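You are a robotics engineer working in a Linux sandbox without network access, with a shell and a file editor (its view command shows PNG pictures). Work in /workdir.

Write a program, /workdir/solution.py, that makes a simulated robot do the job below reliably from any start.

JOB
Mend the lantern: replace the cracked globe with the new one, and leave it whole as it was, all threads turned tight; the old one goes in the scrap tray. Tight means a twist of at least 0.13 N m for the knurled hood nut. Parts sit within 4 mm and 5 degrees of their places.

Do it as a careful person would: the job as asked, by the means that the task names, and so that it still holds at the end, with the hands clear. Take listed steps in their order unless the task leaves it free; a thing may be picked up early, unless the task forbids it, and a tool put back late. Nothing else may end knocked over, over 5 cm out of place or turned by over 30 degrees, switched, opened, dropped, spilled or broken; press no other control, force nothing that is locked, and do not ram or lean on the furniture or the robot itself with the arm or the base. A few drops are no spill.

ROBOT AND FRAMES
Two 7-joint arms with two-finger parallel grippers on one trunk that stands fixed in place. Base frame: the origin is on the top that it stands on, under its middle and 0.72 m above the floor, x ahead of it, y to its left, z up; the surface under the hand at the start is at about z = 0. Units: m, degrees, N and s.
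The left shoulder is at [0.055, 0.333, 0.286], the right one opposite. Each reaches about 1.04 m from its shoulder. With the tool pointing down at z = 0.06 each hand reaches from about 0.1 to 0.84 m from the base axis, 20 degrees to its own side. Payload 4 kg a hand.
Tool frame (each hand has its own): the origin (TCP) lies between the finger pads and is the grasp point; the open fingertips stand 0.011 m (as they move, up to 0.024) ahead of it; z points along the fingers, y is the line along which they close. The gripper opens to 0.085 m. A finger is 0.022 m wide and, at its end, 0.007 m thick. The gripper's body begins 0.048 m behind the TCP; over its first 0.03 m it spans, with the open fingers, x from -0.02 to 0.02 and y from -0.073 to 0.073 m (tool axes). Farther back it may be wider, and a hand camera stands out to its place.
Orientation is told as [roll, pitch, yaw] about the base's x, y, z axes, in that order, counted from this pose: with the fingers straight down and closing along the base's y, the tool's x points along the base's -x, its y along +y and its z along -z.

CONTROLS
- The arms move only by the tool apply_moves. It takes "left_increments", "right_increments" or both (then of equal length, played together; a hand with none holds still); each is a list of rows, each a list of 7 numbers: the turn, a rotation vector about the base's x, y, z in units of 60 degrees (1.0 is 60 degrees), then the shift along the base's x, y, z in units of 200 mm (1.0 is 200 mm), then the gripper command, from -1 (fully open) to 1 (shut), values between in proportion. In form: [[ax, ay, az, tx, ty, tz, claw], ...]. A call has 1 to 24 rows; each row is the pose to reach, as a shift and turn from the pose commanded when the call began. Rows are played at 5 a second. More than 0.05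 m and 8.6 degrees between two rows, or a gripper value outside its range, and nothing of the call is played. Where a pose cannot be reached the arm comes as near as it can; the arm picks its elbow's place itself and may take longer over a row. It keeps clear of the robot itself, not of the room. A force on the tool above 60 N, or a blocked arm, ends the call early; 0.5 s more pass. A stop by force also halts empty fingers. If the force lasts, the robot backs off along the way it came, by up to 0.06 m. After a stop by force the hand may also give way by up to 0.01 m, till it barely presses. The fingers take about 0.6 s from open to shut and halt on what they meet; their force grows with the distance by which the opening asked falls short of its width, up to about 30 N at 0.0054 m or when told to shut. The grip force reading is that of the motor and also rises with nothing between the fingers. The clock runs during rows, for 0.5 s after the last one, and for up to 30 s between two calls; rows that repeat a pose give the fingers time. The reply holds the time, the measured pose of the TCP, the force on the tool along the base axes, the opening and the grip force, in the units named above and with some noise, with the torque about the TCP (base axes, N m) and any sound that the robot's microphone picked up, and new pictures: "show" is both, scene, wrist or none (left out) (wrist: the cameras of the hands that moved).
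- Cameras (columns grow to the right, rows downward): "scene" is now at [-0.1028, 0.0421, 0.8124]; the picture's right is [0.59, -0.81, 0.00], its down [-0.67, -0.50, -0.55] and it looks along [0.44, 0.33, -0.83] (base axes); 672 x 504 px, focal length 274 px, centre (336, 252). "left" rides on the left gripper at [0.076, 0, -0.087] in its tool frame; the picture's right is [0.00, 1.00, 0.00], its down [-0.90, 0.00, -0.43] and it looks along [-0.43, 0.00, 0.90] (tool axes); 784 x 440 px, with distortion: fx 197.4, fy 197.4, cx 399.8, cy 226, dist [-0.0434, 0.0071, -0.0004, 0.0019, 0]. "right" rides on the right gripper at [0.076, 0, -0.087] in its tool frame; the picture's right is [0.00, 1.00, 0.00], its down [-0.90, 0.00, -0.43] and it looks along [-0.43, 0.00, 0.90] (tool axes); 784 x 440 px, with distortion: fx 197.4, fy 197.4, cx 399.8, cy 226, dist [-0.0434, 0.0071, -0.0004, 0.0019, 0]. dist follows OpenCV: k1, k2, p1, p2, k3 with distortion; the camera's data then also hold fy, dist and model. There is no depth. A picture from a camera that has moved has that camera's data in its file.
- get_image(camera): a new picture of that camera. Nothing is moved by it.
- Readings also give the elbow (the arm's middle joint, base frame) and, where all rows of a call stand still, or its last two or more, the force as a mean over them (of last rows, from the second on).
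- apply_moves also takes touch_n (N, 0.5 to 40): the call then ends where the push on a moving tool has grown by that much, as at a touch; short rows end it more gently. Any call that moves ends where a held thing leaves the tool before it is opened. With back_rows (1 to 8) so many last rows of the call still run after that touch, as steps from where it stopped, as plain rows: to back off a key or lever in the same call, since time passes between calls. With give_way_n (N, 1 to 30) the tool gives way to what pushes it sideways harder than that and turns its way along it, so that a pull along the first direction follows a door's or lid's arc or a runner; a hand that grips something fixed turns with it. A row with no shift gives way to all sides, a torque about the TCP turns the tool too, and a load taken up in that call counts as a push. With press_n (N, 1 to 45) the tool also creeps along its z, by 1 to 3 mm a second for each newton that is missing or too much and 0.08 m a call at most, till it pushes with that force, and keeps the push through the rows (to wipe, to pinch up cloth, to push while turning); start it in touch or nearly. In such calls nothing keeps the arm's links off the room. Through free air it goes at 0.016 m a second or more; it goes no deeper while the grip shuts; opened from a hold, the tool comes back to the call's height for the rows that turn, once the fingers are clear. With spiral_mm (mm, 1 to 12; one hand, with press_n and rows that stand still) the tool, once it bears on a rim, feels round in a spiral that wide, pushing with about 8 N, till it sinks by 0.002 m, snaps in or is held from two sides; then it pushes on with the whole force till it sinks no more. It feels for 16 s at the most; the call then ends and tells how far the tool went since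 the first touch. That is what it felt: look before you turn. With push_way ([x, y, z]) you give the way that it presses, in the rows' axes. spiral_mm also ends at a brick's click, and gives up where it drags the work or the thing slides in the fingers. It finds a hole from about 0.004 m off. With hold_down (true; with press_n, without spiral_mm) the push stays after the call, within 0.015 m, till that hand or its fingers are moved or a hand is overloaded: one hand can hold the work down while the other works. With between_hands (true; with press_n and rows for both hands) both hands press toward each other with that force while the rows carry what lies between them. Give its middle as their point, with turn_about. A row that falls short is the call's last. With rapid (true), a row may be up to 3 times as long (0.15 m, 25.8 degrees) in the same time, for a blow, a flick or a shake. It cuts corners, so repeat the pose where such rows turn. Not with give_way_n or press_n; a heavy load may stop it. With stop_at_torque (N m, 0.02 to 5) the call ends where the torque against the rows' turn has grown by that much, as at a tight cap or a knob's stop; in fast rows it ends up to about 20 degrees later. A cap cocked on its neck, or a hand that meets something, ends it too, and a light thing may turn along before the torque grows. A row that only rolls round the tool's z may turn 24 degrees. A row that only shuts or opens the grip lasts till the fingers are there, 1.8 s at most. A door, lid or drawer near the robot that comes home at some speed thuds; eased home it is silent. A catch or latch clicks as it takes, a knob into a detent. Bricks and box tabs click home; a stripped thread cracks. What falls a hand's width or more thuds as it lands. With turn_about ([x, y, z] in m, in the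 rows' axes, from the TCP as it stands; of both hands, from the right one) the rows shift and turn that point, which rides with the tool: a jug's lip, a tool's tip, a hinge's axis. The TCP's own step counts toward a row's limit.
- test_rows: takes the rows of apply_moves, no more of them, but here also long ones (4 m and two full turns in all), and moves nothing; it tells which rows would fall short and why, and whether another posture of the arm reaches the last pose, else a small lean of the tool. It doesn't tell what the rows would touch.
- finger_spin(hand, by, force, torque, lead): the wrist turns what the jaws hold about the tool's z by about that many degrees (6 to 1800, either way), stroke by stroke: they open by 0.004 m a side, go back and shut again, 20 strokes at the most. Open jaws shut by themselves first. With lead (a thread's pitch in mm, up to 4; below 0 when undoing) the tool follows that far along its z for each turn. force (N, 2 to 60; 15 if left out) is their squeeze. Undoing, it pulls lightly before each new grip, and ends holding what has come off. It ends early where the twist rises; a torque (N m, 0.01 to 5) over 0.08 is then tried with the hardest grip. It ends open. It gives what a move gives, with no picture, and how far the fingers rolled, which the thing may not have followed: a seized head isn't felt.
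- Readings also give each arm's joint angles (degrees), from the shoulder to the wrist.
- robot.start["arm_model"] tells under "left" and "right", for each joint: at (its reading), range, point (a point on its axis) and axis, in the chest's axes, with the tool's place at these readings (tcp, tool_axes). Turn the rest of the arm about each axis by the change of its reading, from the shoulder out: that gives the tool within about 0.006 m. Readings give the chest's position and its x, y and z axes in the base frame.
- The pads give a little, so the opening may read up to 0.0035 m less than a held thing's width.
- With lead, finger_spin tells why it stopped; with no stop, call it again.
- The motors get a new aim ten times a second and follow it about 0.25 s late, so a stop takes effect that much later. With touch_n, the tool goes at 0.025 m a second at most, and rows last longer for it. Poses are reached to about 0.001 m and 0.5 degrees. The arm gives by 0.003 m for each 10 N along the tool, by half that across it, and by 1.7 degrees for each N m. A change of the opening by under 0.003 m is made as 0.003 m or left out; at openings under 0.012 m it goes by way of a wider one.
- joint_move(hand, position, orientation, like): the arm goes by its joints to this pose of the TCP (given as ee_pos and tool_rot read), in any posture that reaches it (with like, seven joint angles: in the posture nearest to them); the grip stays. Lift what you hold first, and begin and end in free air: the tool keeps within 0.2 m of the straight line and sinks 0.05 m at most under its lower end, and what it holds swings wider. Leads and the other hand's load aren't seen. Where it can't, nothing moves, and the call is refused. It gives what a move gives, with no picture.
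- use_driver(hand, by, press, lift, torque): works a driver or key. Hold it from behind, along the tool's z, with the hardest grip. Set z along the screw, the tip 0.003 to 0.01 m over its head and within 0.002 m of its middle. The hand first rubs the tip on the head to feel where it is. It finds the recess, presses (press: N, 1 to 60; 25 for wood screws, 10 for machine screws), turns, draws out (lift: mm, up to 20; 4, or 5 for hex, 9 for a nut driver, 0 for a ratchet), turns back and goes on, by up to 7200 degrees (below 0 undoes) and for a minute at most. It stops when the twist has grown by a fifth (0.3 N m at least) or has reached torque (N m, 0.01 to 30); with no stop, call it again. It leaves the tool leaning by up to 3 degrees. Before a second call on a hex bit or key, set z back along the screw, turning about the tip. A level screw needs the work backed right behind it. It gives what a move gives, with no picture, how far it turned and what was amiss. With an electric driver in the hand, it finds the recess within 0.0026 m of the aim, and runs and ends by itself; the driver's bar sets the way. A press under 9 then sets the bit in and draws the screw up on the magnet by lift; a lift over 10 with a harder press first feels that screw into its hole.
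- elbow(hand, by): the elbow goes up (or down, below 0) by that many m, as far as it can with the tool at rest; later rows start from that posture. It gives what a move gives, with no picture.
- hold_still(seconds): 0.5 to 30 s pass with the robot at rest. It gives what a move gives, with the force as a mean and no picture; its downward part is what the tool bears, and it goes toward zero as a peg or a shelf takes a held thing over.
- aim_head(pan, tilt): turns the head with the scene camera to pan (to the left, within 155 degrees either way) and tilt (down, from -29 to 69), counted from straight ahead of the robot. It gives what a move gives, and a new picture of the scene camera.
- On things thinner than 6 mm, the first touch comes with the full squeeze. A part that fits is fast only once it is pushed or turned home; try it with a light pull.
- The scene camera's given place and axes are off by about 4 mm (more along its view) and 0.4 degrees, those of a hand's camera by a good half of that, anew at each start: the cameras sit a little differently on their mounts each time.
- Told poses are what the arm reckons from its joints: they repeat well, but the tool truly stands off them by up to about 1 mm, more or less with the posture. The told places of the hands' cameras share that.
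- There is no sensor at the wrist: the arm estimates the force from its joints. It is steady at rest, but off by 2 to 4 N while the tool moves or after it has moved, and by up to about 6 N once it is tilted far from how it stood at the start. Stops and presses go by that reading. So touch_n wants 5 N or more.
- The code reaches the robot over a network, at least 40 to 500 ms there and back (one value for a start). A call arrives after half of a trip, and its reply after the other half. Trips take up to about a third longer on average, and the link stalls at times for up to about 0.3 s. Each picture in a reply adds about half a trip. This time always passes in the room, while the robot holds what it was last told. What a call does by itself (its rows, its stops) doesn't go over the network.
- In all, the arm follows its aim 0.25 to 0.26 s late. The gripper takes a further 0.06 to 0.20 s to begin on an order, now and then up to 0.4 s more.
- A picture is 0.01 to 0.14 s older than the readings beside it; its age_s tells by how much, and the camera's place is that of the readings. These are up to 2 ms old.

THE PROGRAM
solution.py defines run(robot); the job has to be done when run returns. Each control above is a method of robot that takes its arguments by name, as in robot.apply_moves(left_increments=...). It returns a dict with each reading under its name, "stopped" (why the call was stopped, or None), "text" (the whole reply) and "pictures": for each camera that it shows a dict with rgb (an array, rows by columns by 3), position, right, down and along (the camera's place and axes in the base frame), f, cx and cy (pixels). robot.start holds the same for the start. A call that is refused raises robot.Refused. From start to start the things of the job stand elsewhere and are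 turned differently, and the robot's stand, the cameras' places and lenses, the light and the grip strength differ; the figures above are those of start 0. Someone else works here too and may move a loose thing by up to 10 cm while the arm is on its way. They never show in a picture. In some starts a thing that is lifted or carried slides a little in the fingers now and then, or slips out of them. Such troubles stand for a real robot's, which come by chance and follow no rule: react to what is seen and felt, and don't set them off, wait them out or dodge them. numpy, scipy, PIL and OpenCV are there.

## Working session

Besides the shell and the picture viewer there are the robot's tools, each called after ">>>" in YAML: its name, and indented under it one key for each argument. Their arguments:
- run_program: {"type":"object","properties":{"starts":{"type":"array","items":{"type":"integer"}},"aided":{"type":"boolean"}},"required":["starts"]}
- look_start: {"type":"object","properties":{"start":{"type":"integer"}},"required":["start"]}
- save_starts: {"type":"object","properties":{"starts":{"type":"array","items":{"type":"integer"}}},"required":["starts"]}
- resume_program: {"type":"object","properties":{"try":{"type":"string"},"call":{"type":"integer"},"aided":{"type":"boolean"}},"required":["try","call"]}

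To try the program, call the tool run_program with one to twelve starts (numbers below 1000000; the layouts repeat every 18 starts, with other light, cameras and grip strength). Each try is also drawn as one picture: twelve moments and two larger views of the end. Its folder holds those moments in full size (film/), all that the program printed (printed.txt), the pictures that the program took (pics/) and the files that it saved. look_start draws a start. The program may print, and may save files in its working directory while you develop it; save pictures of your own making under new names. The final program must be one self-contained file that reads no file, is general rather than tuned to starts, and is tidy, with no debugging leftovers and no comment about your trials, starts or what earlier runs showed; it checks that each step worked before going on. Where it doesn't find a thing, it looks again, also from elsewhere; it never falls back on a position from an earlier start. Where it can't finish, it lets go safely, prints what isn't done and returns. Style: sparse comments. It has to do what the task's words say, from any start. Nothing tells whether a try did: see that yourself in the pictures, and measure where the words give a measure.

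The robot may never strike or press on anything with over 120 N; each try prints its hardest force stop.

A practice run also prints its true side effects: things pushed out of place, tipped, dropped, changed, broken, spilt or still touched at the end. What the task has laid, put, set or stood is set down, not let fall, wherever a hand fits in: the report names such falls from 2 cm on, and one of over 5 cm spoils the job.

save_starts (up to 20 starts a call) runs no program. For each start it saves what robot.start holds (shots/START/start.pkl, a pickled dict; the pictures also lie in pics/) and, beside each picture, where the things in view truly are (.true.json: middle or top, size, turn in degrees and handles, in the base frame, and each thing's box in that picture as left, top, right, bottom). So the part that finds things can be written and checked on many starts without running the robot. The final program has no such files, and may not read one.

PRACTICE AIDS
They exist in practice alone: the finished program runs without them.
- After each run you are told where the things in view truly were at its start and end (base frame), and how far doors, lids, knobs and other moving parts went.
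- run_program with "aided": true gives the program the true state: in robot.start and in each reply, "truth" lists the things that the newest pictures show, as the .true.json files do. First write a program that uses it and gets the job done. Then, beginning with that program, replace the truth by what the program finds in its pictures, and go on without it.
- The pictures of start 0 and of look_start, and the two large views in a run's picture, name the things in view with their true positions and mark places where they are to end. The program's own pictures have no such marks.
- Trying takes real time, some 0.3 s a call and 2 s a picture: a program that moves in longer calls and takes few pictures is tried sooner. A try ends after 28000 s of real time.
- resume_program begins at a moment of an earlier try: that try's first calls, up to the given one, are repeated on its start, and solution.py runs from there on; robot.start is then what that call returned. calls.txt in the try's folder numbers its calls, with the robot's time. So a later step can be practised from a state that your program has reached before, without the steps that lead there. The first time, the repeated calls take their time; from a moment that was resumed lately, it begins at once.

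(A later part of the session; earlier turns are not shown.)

```bash
cd /workdir && wc -l src/* dev/*.py && cat src/a_head.py src/b_view.py
```

```text
   65 src/a_head.py
   53 src/b_view.py
  206 src/c_fit.py
  160 src/d_arm.py
  163 src/e_bench.py
  490 src/f_job.py
   85 dev/base.py
   12 dev/crop.py
   65 dev/dbg.py
   19 dev/e1.py
   29 dev/e10.py
   11 dev/e11.py
   11 dev/e12.py
   18 dev/e2.py
   24 dev/e3.py
   39 dev/e4.py
   23 dev/e5.py
   21 dev/e6.py
   38 dev/e7.py
   17 dev/e8.py
   36 dev/e9.py
   13 dev/geo.py
   32 dev/lib.py
   13 dev/mont.py
   31 dev/polar.py
   30 dev/polar2.py
   16 dev/prof.py
   18 dev/t1.py
    2 dev/t2.py
    8 dev/t3.py
   22 dev/t4.py
   35 dev/vis0.py
 1805 total
"""Replace the cracked globe of a storm lantern and put the lantern together again."""
from dataclasses import dataclass, replace

import cv2
import numpy as np
from scipy import ndimage
from scipy.optimize import least_squares
from scipy.signal import fftconvolve
from scipy.spatial import cKDTree
from scipy.spatial.transform import Rotation

UP = np.array([0.0, 0.0, 1.0])
FINGERS_DOWN = np.diag([-1.0, 1.0, -1.0])
CAMERA_IN_TOOL = np.array([0.076, 0.0, -0.087])
FULL_OPEN = 0.085
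ROD_TOP = 0.221
TRAY_FLOOR = 0.004


class Trouble(Exception):
    """A step that did not work."""


def unit(v):
    return v / np.linalg.norm(v, axis=-1, keepdims=True)


def dist(a, b):
    return float(np.linalg.norm(np.subtract(a[:2], b[:2])))


def wrap(degrees):
    return (degrees + 180) % 360 - 180


def heading(degrees):
    a = np.radians(degrees)
    return np.stack([np.cos(a), np.sin(a), np.zeros_like(a)], -1)


def bearing(v):
    return float(np.degrees(np.arctan2(v[1], v[0])))


def at_height(p, z):
    return np.array([p[0], p[1], z])


def turned(rotvec):
    return Rotation.from_rotvec(rotvec, degrees=True).as_matrix()


def turn_between(a, b):
    return Rotation.from_matrix(b @ a.T).as_rotvec(degrees=True)


def attitude(yaw, lean=0.0):
    """Tool axes with the wrist leaning toward `yaw`; the camera is on the opposite side."""
    return Rotation.from_euler('yz', [lean, yaw], degrees=True).as_matrix() @ FINGERS_DOWN


def tilt_of(axis):
    return float(np.degrees(np.arccos(np.clip(axis[2], -1, 1))))


class View:
    """A picture and the camera that took it."""

    def __init__(self, picture, mount=np.zeros(6)):
        self.picture = picture
        self.image = cv2.GaussianBlur(picture['rgb'].astype(np.float32), (0, 0), 0.6)
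        told = np.array([picture['right'], picture['down'], picture['along']]).T
        self.told_axes = Rotation.from_matrix(told).as_matrix()
        self.hidden = np.zeros(self.image.shape[:2], np.uint8)
        self.remount(mount)

    def remount(self, mount):
        self.eye = self.picture['position'] + self.told_axes @ mount[:3]
        self.axes = self.told_axes @ turned(mount[3:])

    def project(self, points):
        pic = self.picture
        d = (np.asarray(points, float) - self.eye) @ self.axes
        depth = np.maximum(d[..., 2], 1e-4)
        x, y = np.clip(d[..., 0] / depth, -9, 9), np.clip(d[..., 1] / depth, -9, 9)
        k1, k2, p1, p2, k3 = pic.get('dist', np.zeros(5))
        r2 = x * x + y * y
        k = 1 + r2 * (k1 + r2 * (k2 + r2 * k3))
        u = x * k + 2 * p1 * x * y + p2 * (r2 + 2 * x * x)
        v = y * k + p1 * (r2 + 2 * y * y) + 2 * p2 * x * y
        return np.stack([pic['cx'] + pic['f'] * u, pic['cy'] + pic.get('fy', pic['f']) * v], -1)

    def sample(self, pixels, image=None, how=cv2.INTER_CUBIC):
        pixels = np.atleast_2d(pixels[..., 0]).astype(np.float32), np.atleast_2d(pixels[..., 1]).astype(np.float32)
        return cv2.remap(self.image if image is None else image, *pixels, how)

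    def shows(self, pixels):
        rows, columns = self.hidden.shape
        inside = np.all((pixels > 2) & (pixels < [columns - 3, rows - 3]), -1)
        return inside & (self.sample(pixels, self.hidden, cv2.INTER_NEAREST).reshape(inside.shape) == 0)

    def colours(self, points):
        return self.sample(self.project(points), how=cv2.INTER_LINEAR).reshape(*np.shape(points))


def plane(centre, half, step):
    """A level square of points; rows run along y and columns along x."""
    n = int(round(half / step))
    x, y = np.meshgrid(np.arange(-n, n + 1) * step, np.arange(-n, n + 1) * step)
    return np.asarray(centre) + np.stack([x, y, np.zeros_like(x)], -1)


def circle(foot, axis, radius, height, count=120):
    a = unit(np.cross([0.0, 1.0, 0.0], axis))
    spokes = heading(np.arange(count) * 360.0 / count)[:, :2] @ [a, np.cross(axis, a)]
    return foot + height * axis + radius * spokes
```

```bash
cd /workdir && cat src/c_fit.py
```

```text
def is_bench(c):
    return (c[..., 2] > 1.16 * c[..., 0]) & (c[..., 2] > 1.02 * c[..., 1]) & (c[..., 1] > c[..., 0]) & (c[..., 2] > 40)


def is_yellow(c):
    return (c[..., 2] < 0.5 * c[..., 0]) & (c[..., 1] > 0.66 * c[..., 0]) & (c[..., 1] < 0.92 * c[..., 0]) & (c[..., 0] > 140)


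def is_brass(c):
    return (c[..., 2] < 0.68 * c[..., 0]) & (c[..., 1] > 0.62 * c[..., 0]) & (c[..., 1] < 0.97 * c[..., 0]) & (c[..., 0] > 60)


def is_red(c):
    return (c[..., 0] > 1.6 * c[..., 1]) & (c[..., 0] > 1.5 * c[..., 2]) & (c[..., 0] > 50)


def is_steel(c):
    return (c.min(-1) > 0.76 * c.max(-1)) & (c[..., 0] > 100)


def is_glass(c):
    return (c[..., 2] > 0.9 * c[..., 0]) & (c[..., 2] > 50)


@dataclass(frozen=True)
class Part:
    """A round part of the lantern. Heights count from its foot."""
    name: str
    seat: float         # height of its foot on the lantern
    height: float
    radius: float
    rings: tuple        # (radius, height, edge); edge 1: lighter inside, -1: darker inside, 0: any change
    face: tuple         # (radius, height, colour test) of a circle on its surface
    grip_height: float
    width: float        # opening when held
    opening: float      # opening on the way in
    bore: float         # height of the opening that has to be lined up
    entry: float        # how far above its seat that opening comes into play
    play: float


GLOBE_RINGS = ((0.0405, 0.078, 1), (0.0375, 0.078, -1), (0.0375, 0.0, -1))
NUT = Part('hood nut', 0.213, 0.0165, 0.012, ((0.012, 0.0108, 1),), (0.006, 0.014, is_brass),
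           grip_height=0.026, width=0.023, opening=0.045, bore=0.0, entry=0.008, play=0.001)
HOOD = Part('hood', 0.177, 0.036, 0.064, ((0.064, 0.001, 0), (0.0037, 0.036, -1)), (0.05, 0.008, is_brass),
            grip_height=0.0445, width=0.0517, opening=0.072, bore=0.035, entry=0.01, play=0.001)
BAFFLE = Part('heat baffle', 0.173, 0.036, 0.045, ((0.045, 0.003, 1), (0.0125, 0.036, 1), (0.0057, 0.036, -1)),
              (0.037, 0.004, is_steel), grip_height=0.0415, width=0.0239, opening=0.048, bore=0.003, entry=0.047, play=0.001)
GUARD = Part('globe guard', 0.09, 0.083, 0.047, ((0.0467, 0.0825, 1), (0.0335, 0.083, -1)), (0.04, 0.083, is_steel),
             grip_height=0.081, width=0.0157, opening=0.025, bore=0.0, entry=0.082, play=0.002)
OLD_GLOBE = Part('cracked globe', 0.09, 0.078, 0.0405, GLOBE_RINGS[:2], (0.039, 0.078, is_glass),
                 grip_height=0.065, width=0.08, opening=FULL_OPEN, bore=0.0, entry=0.012, play=0.002)
NEW_GLOBE = replace(OLD_GLOBE, name='new globe', rings=GLOBE_RINGS, face=(0.02, 0.03, is_glass))

STANDING = np.array([0.004, 0.004, 0.0006, 0.05, 0.05, 0.15])
LOOSE = np.array([0.004, 0.004, 0.004, 4.0, 4.0, 0.15])


@dataclass
class Sighting:
    foot: np.ndarray
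    axis: np.ndarray
    support: float


def finger_reach(width):
    return 0.011 + np.sqrt(0.05715 ** 2 - (width / 2 - 0.0054) ** 2) - 0.0435


def mask_gripper(view, p, R, width):
    """Marks the pixels that the hand's own gripper hides."""
    def slab(x, y0, y1, z):
        return [[sx * x, y, z] for sx in (-1, 1) for y in (y0, y1)]

    tip, gap = finger_reach(width), width / 2
    solids = [slab(0.0115, gap - 0.0005, gap + 0.008, tip) + slab(0.0115, gap - 0.0005, gap + 0.01, tip - 0.038),
              slab(0.012, gap + 0.004, gap + 0.012, tip - 0.024) + slab(0.014, gap + 0.003, gap + 0.03, tip - 0.056),
              slab(0.02, gap + 0.001, gap + 0.013, tip - 0.04) + slab(0.02, 0.006, 0.02, -0.07),
              slab(0.014, gap + 0.015, gap + 0.031, tip - 0.052) + slab(0.016, 0.045, 0.075, -0.085),
              slab(0.018, 0.0, 0.02, -0.052) + slab(0.035, 0.0, 0.045, -0.085)]
    view.hidden = np.zeros(view.image.shape[:2], np.uint8)
    for solid in solids:
        for side in (-1, 1):
            outline = view.project(p + np.multiply(solid, [1, side, 1]) @ R.T)
            cv2.fillConvexPoly(view.hidden, cv2.convexHull(outline.round().astype(np.int32)), 1)


def trace(view, points, reach, edge):
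    """Finds the edge near a closed curve: its pixels, normals, and which are found and visible."""
    pixels = view.project(points)
    along = np.roll(pixels, -1, 0) - np.roll(pixels, 1, 0)
    normal = unit(along[:, ::-1] * [1, -1] + 1e-9)
    normal *= np.sign(np.sum(normal * (pixels - pixels.mean(0))))
    steps = np.arange(-reach - 1, reach + 1.01, 0.25)
    profile = view.sample(pixels[:, None] + steps[:, None] * normal[:, None])
    change, steps = profile[:, :-4] - profile[:, 4:], steps[2:-2]
    strength = edge * change @ [1.0, 0.5, 0.1] if edge else np.linalg.norm(change, axis=-1)
    k = np.argmax(strength * (1 - 0.3 * (steps / (reach + 1)) ** 2), 1).clip(1, len(steps) - 2)
    a, b, c = (strength[np.arange(len(k)), k + i] for i in (-1, 0, 1))
    offset = steps[k] + 0.25 * np.clip(0.5 * (a - c) / np.minimum(a - 2 * b + c, -1e-6), -1, 1)
    visible = view.shows(pixels)
    return pixels + offset[:, None] * normal, normal, visible & (b > 4) & (np.abs(offset) < reach), visible


def adjust(misses, slack, x, scale):
    """Robust least squares on pixel misses, with `slack` as the spread expected of each unknown."""
    def cost(x):
        e = misses(x)
        return np.r_[np.sign(e) * scale * np.sqrt(np.log1p((e / scale) ** 2)), 0.5 * x / slack]
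    return least_squares(cost, x, x_scale=slack, max_nfev=15).x


def fit_part(views, part, foot, axis=UP, slack=STANDING, reaches=(5, 3, 1.5, 1.5)):
    """Fits the part's rings to the pictures, starting from a rough pose."""
    pairs = [(view, ring) for view in views for ring in part.rings]
    pivot = part.rings[0][1]

    def pose(x):
        tilted = turned([x[3], x[4], 0]) @ axis
        return foot + x[:3] + pivot * (axis - tilted), tilted

    def outline(x, ring):
        return circle(*pose(x), ring[0], ring[1], 120 if ring[0] > 0.02 else 60)

    def misses(x):
        return np.concatenate([(np.sum((view.project(outline(x, ring)) - pixels) * normal, 1) + x[5] * (ring[2] or 1))[found]
                               for (view, ring), (pixels, normal, found, _) in zip(pairs, marks)])

    x = np.zeros(6)
    for reach in reaches:
        marks = [trace(view, outline(x, ring), reach, ring[2]) for view, ring in pairs]
        x = adjust(misses, slack, x, max(0.3, reach / 5))
    visible = sum(mark[3].sum() for mark in marks)
    support = np.sum(np.abs(misses(x)) < 0.6) / max(visible, 25 * len(views))
    radius, height, has_colour = part.face
    face = circle(*pose(x), radius, height, 40)
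    matches = np.concatenate([has_colour(view.colours(face))[view.shows(view.project(face))] for view in views])
    return Sighting(*pose(x), float(support) if matches.sum() > 0.6 * len(matches) else 0.0)


def ring_scores(view, points, radius, step):
    """How well a ring of this radius is outlined round each of the points of a plane."""
    colours = view.colours(points)
    gx, gy = (cv2.Sobel(colours, cv2.CV_32F, *order) / 8 for order in ((1, 0), (0, 1)))
    field = np.sum((gx + 1j * gy) ** 2, -1) / (np.sum(gx ** 2 + gy ** 2, -1) + 12)
    field *= view.shows(view.project(points))
    x, y, _ = np.moveaxis(plane(np.zeros(3), radius + 3 * step, step), -1, 0)
    weight = np.exp(-0.5 * ((np.hypot(x, y) - radius) / (0.8 * step)) ** 2)
    return fftconvolve(field, weight * np.exp(-2j * np.arctan2(y, x)) / weight.sum(), 'same').real


def search_part(views, part, near, within, step=0.0015, slack=STANDING):
    """The upright places round `near` that look most like the part, best first."""
    radius, height, _ = part.rings[0]
    points = plane(near + height * UP, within + radius + 3 * step, step)
    score = sum(ring_scores(view, points, radius, step) for view in views)
    score[np.linalg.norm(points[..., :2] - near[:2], axis=-1) > within] = -np.inf
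    peaks = np.argwhere((score == ndimage.maximum_filter(score, 9)) & (score > 0.15))
    peaks = sorted(map(tuple, peaks), key=lambda peak: -score[peak])[:6]
    sightings = [fit_part(views, part, points[peak] - height * UP, slack=slack, reaches=(3, 1.5, 1.5)) for peak in peaks]
    return sorted(sightings, key=lambda sighting: -sighting.support)


def calibrate(views, foot):
    """The camera's mounting error and the hood's place, from several views of the hood's rim."""
    radius, height, edge = HOOD.rings[0]
    slack = np.array([0.003, 0.003, 0.008, 0.3, 0.3, 0.3, 0.006, 0.006, 0.2])

    def rim(x):
        for view in views:
            view.remount(x[:6])
        return circle(foot + [x[6], x[7], 0], UP, radius, height)

    def misses(x):
        points = rim(x)
        return np.concatenate([(np.sum((view.project(points) - pixels) * normal, 1) + x[8])[found]
                               for view, (pixels, normal, found, _) in zip(views, marks)])

    x = np.zeros(9)
    for reach in (12, 6, 3, 1.5, 1.5):
        points = rim(x)
        marks = [trace(view, points, reach, edge) for view in views]
        x = adjust(misses, slack, x, max(0.3, reach / 5))
    support = np.sum(np.abs(misses(x)) < 0.6) / (120 * len(views))
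    return x[:6], Sighting(foot + [x[6], x[7], 0], UP, support)


def sight_rod(view, top):
    """How far the rod's brass tip lies to the side of `top`: that direction and the distance, or None."""
    step, across = 0.0002, unit(np.cross(UP, view.eye - top))
    steps = np.arange(-70, 71) * step
    colours = view.colours(top + steps[:, None] * across - np.linspace(0.001, 0.006, 6)[:, None, None] * UP)
    brass = np.mean((colours[..., 0] - colours[..., 2]) / (colours[..., 0] + colours[..., 2] + 20), 0)
    peak = np.argmax(ndimage.uniform_filter1d(brass, 25))
    ends = []
    for way in (-1, 1):
        run = brass[peak::way][:35]
        inside = np.median(run[:10])
        level = (inside + run.min()) / 2
        k = np.argmax(run < level)
        if k == 0 or inside < 0.1 or inside - run.min() < 0.12:
            return None
        ends.append(steps[peak] + way * step * (k - (level - run[k]) / (run[k - 1] - run[k])))
    return (across[:2], np.mean(ends)) if 0.004 < ends[1] - ends[0] < 0.0085 else None
```

```bash
cd /workdir && cat src/d_arm.py src/e_bench.py
```

```text
class Link:
    """The robot with its newest readings."""

    def __init__(self, robot):
        self.robot, self.readings = robot, dict(robot.start)

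    def call(self, control, **arguments):
        try:
            reply = getattr(self.robot, control)(**arguments)
        except self.robot.Refused as refusal:
            raise Trouble(f'{control} was refused: {refusal}') from None
        self.readings.update(reply)
        return reply


class Arm:
    """One arm: its kinematic model, its readings and its plain moves."""

    def __init__(self, link, side):
        self.link, self.side = link, side
        model, chest = link.readings['arm_model'][side], np.array(link.readings['chest position'])
        self.zero, self.limits = np.array(model['at']), np.array(model['range'])
        self.pivots, self.hinges = np.array(model['point']) + chest, np.array(model['axis'])
        self.zero_pose = np.array(model['tcp']) + chest, np.array(model['tool_axes']).T
        self.base = at_height(self.pivots[0], 0)
        self.mount = np.zeros(6)
        self.claw = 1 - 2 * min(self.width, FULL_OPEN) / FULL_OPEN

    def reading(self, name):
        return np.array(self.link.readings[f'{self.side}_{name}'], float)

    @property
    def p(self):
        return self.reading('ee_pos')

    @property
    def R(self):
        return Rotation.from_euler('xyz', self.reading('tool_rot'), degrees=True).as_matrix() @ FINGERS_DOWN

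    @property
    def width(self):
        return float(self.reading('grip_width'))

    @property
    def joints(self):
        return self.reading('joint angles')

    def forward(self, joints):
        """The tool's pose, and a point and the direction of each joint's axis."""
        R, t, points, hinges = np.eye(3), np.zeros(3), [], []
        for turn, pivot, hinge in zip(turned(self.hinges * (joints - self.zero)[:, None]), self.pivots, self.hinges):
            points.append(R @ pivot + t)
            hinges.append(R @ hinge)
            t, R = t + R @ (pivot - turn @ pivot), R @ turn
        return R @ self.zero_pose[0] + t, R @ self.zero_pose[1], np.array(points), np.array(hinges)

    def solve(self, p, R):
        """The elbow-up joint angles for a pose, or None."""
        azimuth = bearing(p - 0.31 * R[:, 2] - self.base)
        roll = wrap(azimuth + 90 - bearing(-R[:, 1]))
        joints = np.array([azimuth * self.hinges[0, 2], 20, 0, 100, 0, 60, roll])
        free = [0, 1, 3, 4, 5, 6]
        for _ in range(30):
            q, B, points, hinges = self.forward(joints)
            miss = np.r_[(p - q) / 0.3, np.radians(turn_between(B, R))]
            if np.abs(miss).max() < 1e-4:
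                joints = wrap(joints)
                return joints if joints[3] > 0 and joints[5] > 0 else None
            J = np.c_[np.cross(hinges, q - points) / 0.3, hinges][free]
            step = np.degrees(np.linalg.solve(J @ J.T + 1e-4 * np.eye(6), J @ miss))
            joints[free] += step * min(1, 25 / np.abs(step).max())
        return None

    def sweep(self, begin, end, step):
        """The tool's poses on the straight way between two sets of joint angles."""
        fine = [self.forward(joints)[:2] for joints in np.linspace(begin, end, 41)]
        strides = [max(np.linalg.norm(q - p) / step, np.linalg.norm(turn_between(R, B)) / 7.5, 1e-6)
                   for (p, R), (q, B) in zip(fine, fine[1:])]
        along = np.r_[0, np.cumsum(strides)]
        shares = np.interp(np.linspace(0, along[-1], int(along[-1]) + 2)[1:], along, np.linspace(0, 1, 41))
        return [self.forward(begin + s * (end - begin))[:2] for s in shares]

    def swing(self, p, R, step=0.035):
        """Goes to a pose by the joints' way, which cannot run into their ends."""
        begin, end = self.solve(self.p, self.R), self.solve(p, R)
        if begin is None or end is None:
            raise Trouble(f'the {self.side} arm cannot reach a pose')
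        return self.follow(self.sweep(begin, end, step))

    def rows(self, rows, **options):
        """Plays (turn, shift) rows. Returns why the call stopped, or None."""
        increments = [[*map(float, turn / 60), *map(float, shift / 0.2), float(self.claw)] for turn, shift in rows]
        reply = self.link.call('apply_moves', **{f'{self.side}_increments': increments}, **options)
        if 'out of reach' in reply['text']:
            raise Trouble(f'the {self.side} arm fell short of a pose')
        return reply['stopped']

    def follow(self, poses, **options):
        """Goes through these poses, counting each call from the measured pose."""
        for k in range(0, len(poses), 20):
            p, R = self.p, self.R
            stopped = self.rows([(turn_between(R, B), q - p) for q, B in poses[k:k + 20]], **options)
            if stopped:
                return stopped
        return None

    def line(self, p, R=None, step=0.03, **options):
        start, begin = self.p, self.R
        turn = turn_between(begin, begin if R is None else R)
        count = int(np.ceil(max(np.linalg.norm(p - start) / step, np.linalg.norm(turn) / 7, 1)))
        shares = np.arange(1, count + 1) / count
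        return self.follow([(start + s * (p - start), turned(s * turn) @ begin) for s in shares], **options)

    def jump(self, p, R):
        """Goes to a pose in the elbow-up posture from any posture."""
        joints = self.solve(p, R)
        if joints is None:
            raise Trouble(f'the {self.side} arm cannot reach a pose')
        angles = Rotation.from_matrix(R @ FINGERS_DOWN).as_euler('xyz', degrees=True)
        self.link.call('joint_move', hand=self.side, position=p.tolist(), orientation=angles.tolist(), like=joints.tolist())

    def rise(self, by, step=0.02, **options):
        """Goes straight up, or down if `by` is below zero."""
        count = int(np.ceil(abs(by) / step))
        for first in range(0, count, 24):
            shifts = np.arange(1, min(24, count - first) + 1) * by / count
            stopped = self.rows([(np.zeros(3), shift * UP) for shift in shifts], **options)
            if stopped:
                return stopped
        return None

    def roll(self, by, sink=0.0, **options):
        count = int(np.ceil(abs(by) / 11.5))
        return self.rows([(s * by * UP, -s * sink * UP) for s in np.arange(1, count + 1) / count], **options)

    def settle(self, p, R, within=0.0004):
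        """Lines up exactly. Friction swallows small steps, so each correction comes in afresh from one side."""
        outward = unit(at_height(p, 0) - self.base)
        back = 0.003 * (np.cross(UP, outward) + outward) + 0.006 * UP
        for _ in range(4):
            if dist(p, self.p) < within and abs(p[2] - self.p[2]) < 0.0015 and np.linalg.norm(turn_between(self.R, R)) < 0.6:
                return
            askew = np.linalg.norm(turn_between(self.R, R)) > 0.35
            self.follow([(p + s * back, R if askew else self.R) for s in (1, 1, 0.6, 0.25, 0, 0)])

    def grip(self, width):
        self.claw = 1 - 2 * width / FULL_OPEN
        return self.rows([(np.zeros(3), np.zeros(3))])

    def spin(self, by, **options):
        reply = self.link.call('finger_spin', hand=self.side, by=by, force=25, lead=float(np.sign(by)), **options)
        self.claw = 1 - 2 * self.width / FULL_OPEN
        return abs(reply['fingers rolled']), reply['stopped'] or ''

    def look(self):
        view = View(self.link.call('get_image', camera=self.side)['pictures'][self.side], self.mount)
        mask_gripper(view, self.p, self.R, self.width)
        return view


def find_lantern(views):
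    """Likely places of the lantern, from its round yellow hood, best first."""
    step, (radius, height, _) = 0.005, HOOD.rings[0]
    points = plane([0.1, 0, height + 0.006], 0.9, step)
    r = np.linalg.norm(plane(np.zeros(3), 0.1, step), axis=-1)
    disc, border = (mask / mask.sum() for mask in (r < radius - 0.008, (r > radius + 0.012) & (r < 0.1)))
    score = sum(fftconvolve(is_yellow(view.colours(points)), disc - border, 'same').clip(0) ** 2 for view in views)
    peaks = np.argwhere((score == ndimage.maximum_filter(score, 15)) & (score > 0.4))
    return [at_height(points[peak], 0) for peak in sorted(map(tuple, peaks), key=lambda peak: -score[peak])[:3]]


def find_tray(views, near, within):
    """The middle of the red tray, from the view that shows its rim best."""
    step, best = 0.003, (0.025, None)
    points = plane(at_height(near, 0.027), within + 0.11, step)
    for view in views:
        red = cv2.morphologyEx(is_red(view.colours(points)).astype(np.uint8), cv2.MORPH_CLOSE, np.ones((5, 5)))
        for contour in cv2.findContours(red, cv2.RETR_EXTERNAL, cv2.CHAIN_APPROX_SIMPLE)[0]:
            middle, sides, _ = cv2.minAreaRect(contour)
            middle = points[0, 0] + np.r_[middle, 0] * step
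            miss = np.abs(np.sort(sides) * step - [0.14, 0.15]).sum() + 0.01 * dist(middle, view.eye) / view.eye[2]
            if miss < best[0] and cv2.contourArea(contour) > 0.7 * sides[0] * sides[1]:
                best = miss, at_height(middle, TRAY_FLOOR)
    return best[1]


def find_on_bench(views, part, near, within, step=0.002):
    """Where the part stands, if two of the views agree on it or one is sure."""
    best = (0.5, None)
    for sighting in search_part(views, part, near, within, step):
        supports = sorted(fit_part([view], part, sighting.foot, reaches=(1.5,)).support for view in views)
        if np.mean(supports[-2:]) > best[0]:
            best = np.mean(supports[-2:]), at_height(sighting.foot, near[2])
    return best[1]


class Bench:
    """What is free on the bench and what stands in the way."""
    STEP, TALLEST = 0.01, 0.28

    def __init__(self, arms):
        self.posts = {'mast': (np.zeros(3), 0.05, 0.9)}
        self.posts.update({arm.side: (arm.base, 0.05, 0.33) for arm in arms})
        self.clutter = self.ground = self.room = None

    def stand(self, name, foot, radius, height):
        self.posts[name] = (foot, radius, height)

    def survey(self, views, centre):
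        """Carves out all the space through which some picture shows bare bench."""
        self.ground = plane(at_height(centre, 0), 0.7, self.STEP)
        bare = [ndimage.binary_erosion(ndimage.binary_closing(is_bench(view.image) & (view.hidden == 0), iterations=2),
                                       iterations=2).astype(np.uint8) for view in views]

        def seen_through(points):
            return sum(view.sample(view.project(points), mask, cv2.INTER_NEAREST) * (view.eye[2] > points[..., 2] + 0.05)
                       for view, mask in zip(views, bare))

        free = ndimage.binary_opening(seen_through(self.ground) >= 2)
        labels, _ = ndimage.label(free)
        sizes = np.bincount(labels[free])
        if not len(sizes):
            raise Trouble('the bench was not found')
        free = labels == np.argmax(sizes)
        hull = np.zeros(free.shape, np.uint8)
        cv2.fillConvexPoly(hull, cv2.convexHull(np.argwhere(free)[:, ::-1].astype(np.int32)), 1)
        for foot, radius, _ in self.posts.values():
            free |= (np.linalg.norm(self.ground[..., :2] - foot[:2], axis=-1) < radius + 0.025) & (hull > 0)
        covered = ndimage.binary_opening((hull > 0) & ~free, iterations=2)
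        solid, voxels = covered, []
        for z in np.arange(0.005, self.TALLEST, self.STEP):
            solid = solid & (seen_through(self.ground + z * UP) == 0)
            if z < 0.03:
                covered = solid
            voxels.append(self.ground[solid] + z * UP)
        self.room = ndimage.distance_transform_edt((hull > 0) & ~covered) * self.STEP
        self.clutter = cKDTree(np.vstack(voxels + [-UP[None]]))

    def clearance(self, spheres, ignore=()):
        """The least gap between spheres, given as rows of x, y, z and radius, and anything known."""
        centres, radii = spheres[:, :3], spheres[:, 3]
        gap = np.inf if self.clutter is None else np.min(self.clutter.query(centres)[0] - radii) - 0.005
        for name, (foot, radius, height) in self.posts.items():
            if name not in ignore:
                beside = np.linalg.norm(centres[:, :2] - foot[:2], axis=1) - radius
                above = np.abs(centres[:, 2] - foot[2] - height / 2) - height / 2
                gap = min(gap, np.min(np.hypot(beside.clip(0), above.clip(0)) - radii))
        return gap

    def free_places(self, part, near):
        """Places where the part could stand, best first: roomy ones near `near`."""
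        room = self.room - part.radius
        for name, (foot, radius, _) in self.posts.items():
            if name != part.name:
                room = np.minimum(room, np.linalg.norm(self.ground[..., :2] - foot[:2], axis=-1) - radius - part.radius)
        merit = np.minimum(room, 0.06) - 0.12 * np.linalg.norm(self.ground[..., :2] - near[:2], axis=-1)
        places, merit = self.ground[::2, ::2][room[::2, ::2] > 0.02], merit[::2, ::2][room[::2, ::2] > 0.02]
        return list(places[np.argsort(-merit)])


def hand_spheres(width):
    y = width / 2
    pairs = [(0, y + 0.004, 0.008, 0.012), (0, y + 0.008, -0.015, 0.015), (0, y + 0.015, -0.04, 0.02),
             (0, 0.05, -0.07, 0.025), (0.058, 0.025, -0.17, 0.026)]
    singles = [(0, 0, -0.09, 0.04), (*CAMERA_IN_TOOL, 0.02)] + [(0, 0, z, 0.047) for z in np.arange(-0.13, -0.33, -0.04)]
    return np.array(pairs + [(x, -y, z, r) for x, y, z, r in pairs] + singles)


def arm_spheres(arm, joints, carried):
    """Spheres that cover the forearm and, given in tool axes, the hand and its load."""
    p, R, points, _ = arm.forward(joints)
    forearm = np.linspace(points[3], p - 0.31 * R[:, 2], 8)
    return np.vstack([np.c_[p + carried[:, :3] @ R.T, carried[:, 3]], np.c_[forearm, np.full(8, 0.048)]])


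def strain(joints):
    """0 for an easy posture, more toward the joints' ends, infinite beyond what is safe."""
    if joints is None:
        return np.inf
    _, shoulder, _, elbow, twist, wrist, roll = np.abs(joints)
    near_end = np.array([(shoulder - 80) / 30, (elbow - 134) / 9, (35 - elbow) / 20, (twist - 70) / 70,
                         (28 - wrist) / 20, (wrist - 103) / 11, (roll - 120) / 48]).clip(0)
    return np.inf if near_end.max() > 1 else float(np.sum(near_end ** 2) + roll / 600)


@dataclass(frozen=True)
class Stance:
    """How the hand takes a part; `side` is the side on which the guard's ring is pinched."""
    yaw: float
    lean: float
    side: int = 0

    @property
    def R(self):
        return attitude(self.yaw, self.lean)

    def grip_point(self, part, foot):
        beside = self.R @ [0, self.side * 0.0383, -0.0145] if self.side else 0
        return foot + part.grip_height * UP + beside


def rate_stance(arm, bench, part, foot, stance, ignore):
    p, R, carried = stance.grip_point(part, foot), stance.R, hand_spheres(part.opening)
    postures = [arm.solve(p + lift * UP, R) for lift in (0, 0.06, 0.16)]
    cost = max(map(strain, postures))
    if cost == np.inf:
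        return cost
    gap = min(bench.clearance(arm_spheres(arm, joints, carried), ignore) for joints in postures)
    return np.inf if gap < 0.004 else cost + 3 * max(0, 1 - gap / 0.04) ** 2 + (stance.lean < 0)


def best_stance(arm, bench, part, foot, ignore, like=None):
    """The cost and the stance for handling the part there. With `like`, only the yaw may differ."""
    if like:
        kinds = [(like.lean, like.side)]
    else:
        leaning = [(35, 0), (-35, 0)]
        kinds = {GUARD: [(35, 1), (35, -1)], OLD_GLOBE: leaning, NEW_GLOBE: leaning}.get(part, [(0, 0)])
    azimuth = bearing(foot - arm.base)
    stances = [Stance(wrap(azimuth + turn), lean, side) for lean, side in kinds for turn in range(0, 360, 10 if lean else 30)]
    return min(((rate_stance(arm, bench, part, foot, stance, ignore), stance) for stance in stances), key=lambda rated: rated[0])
```

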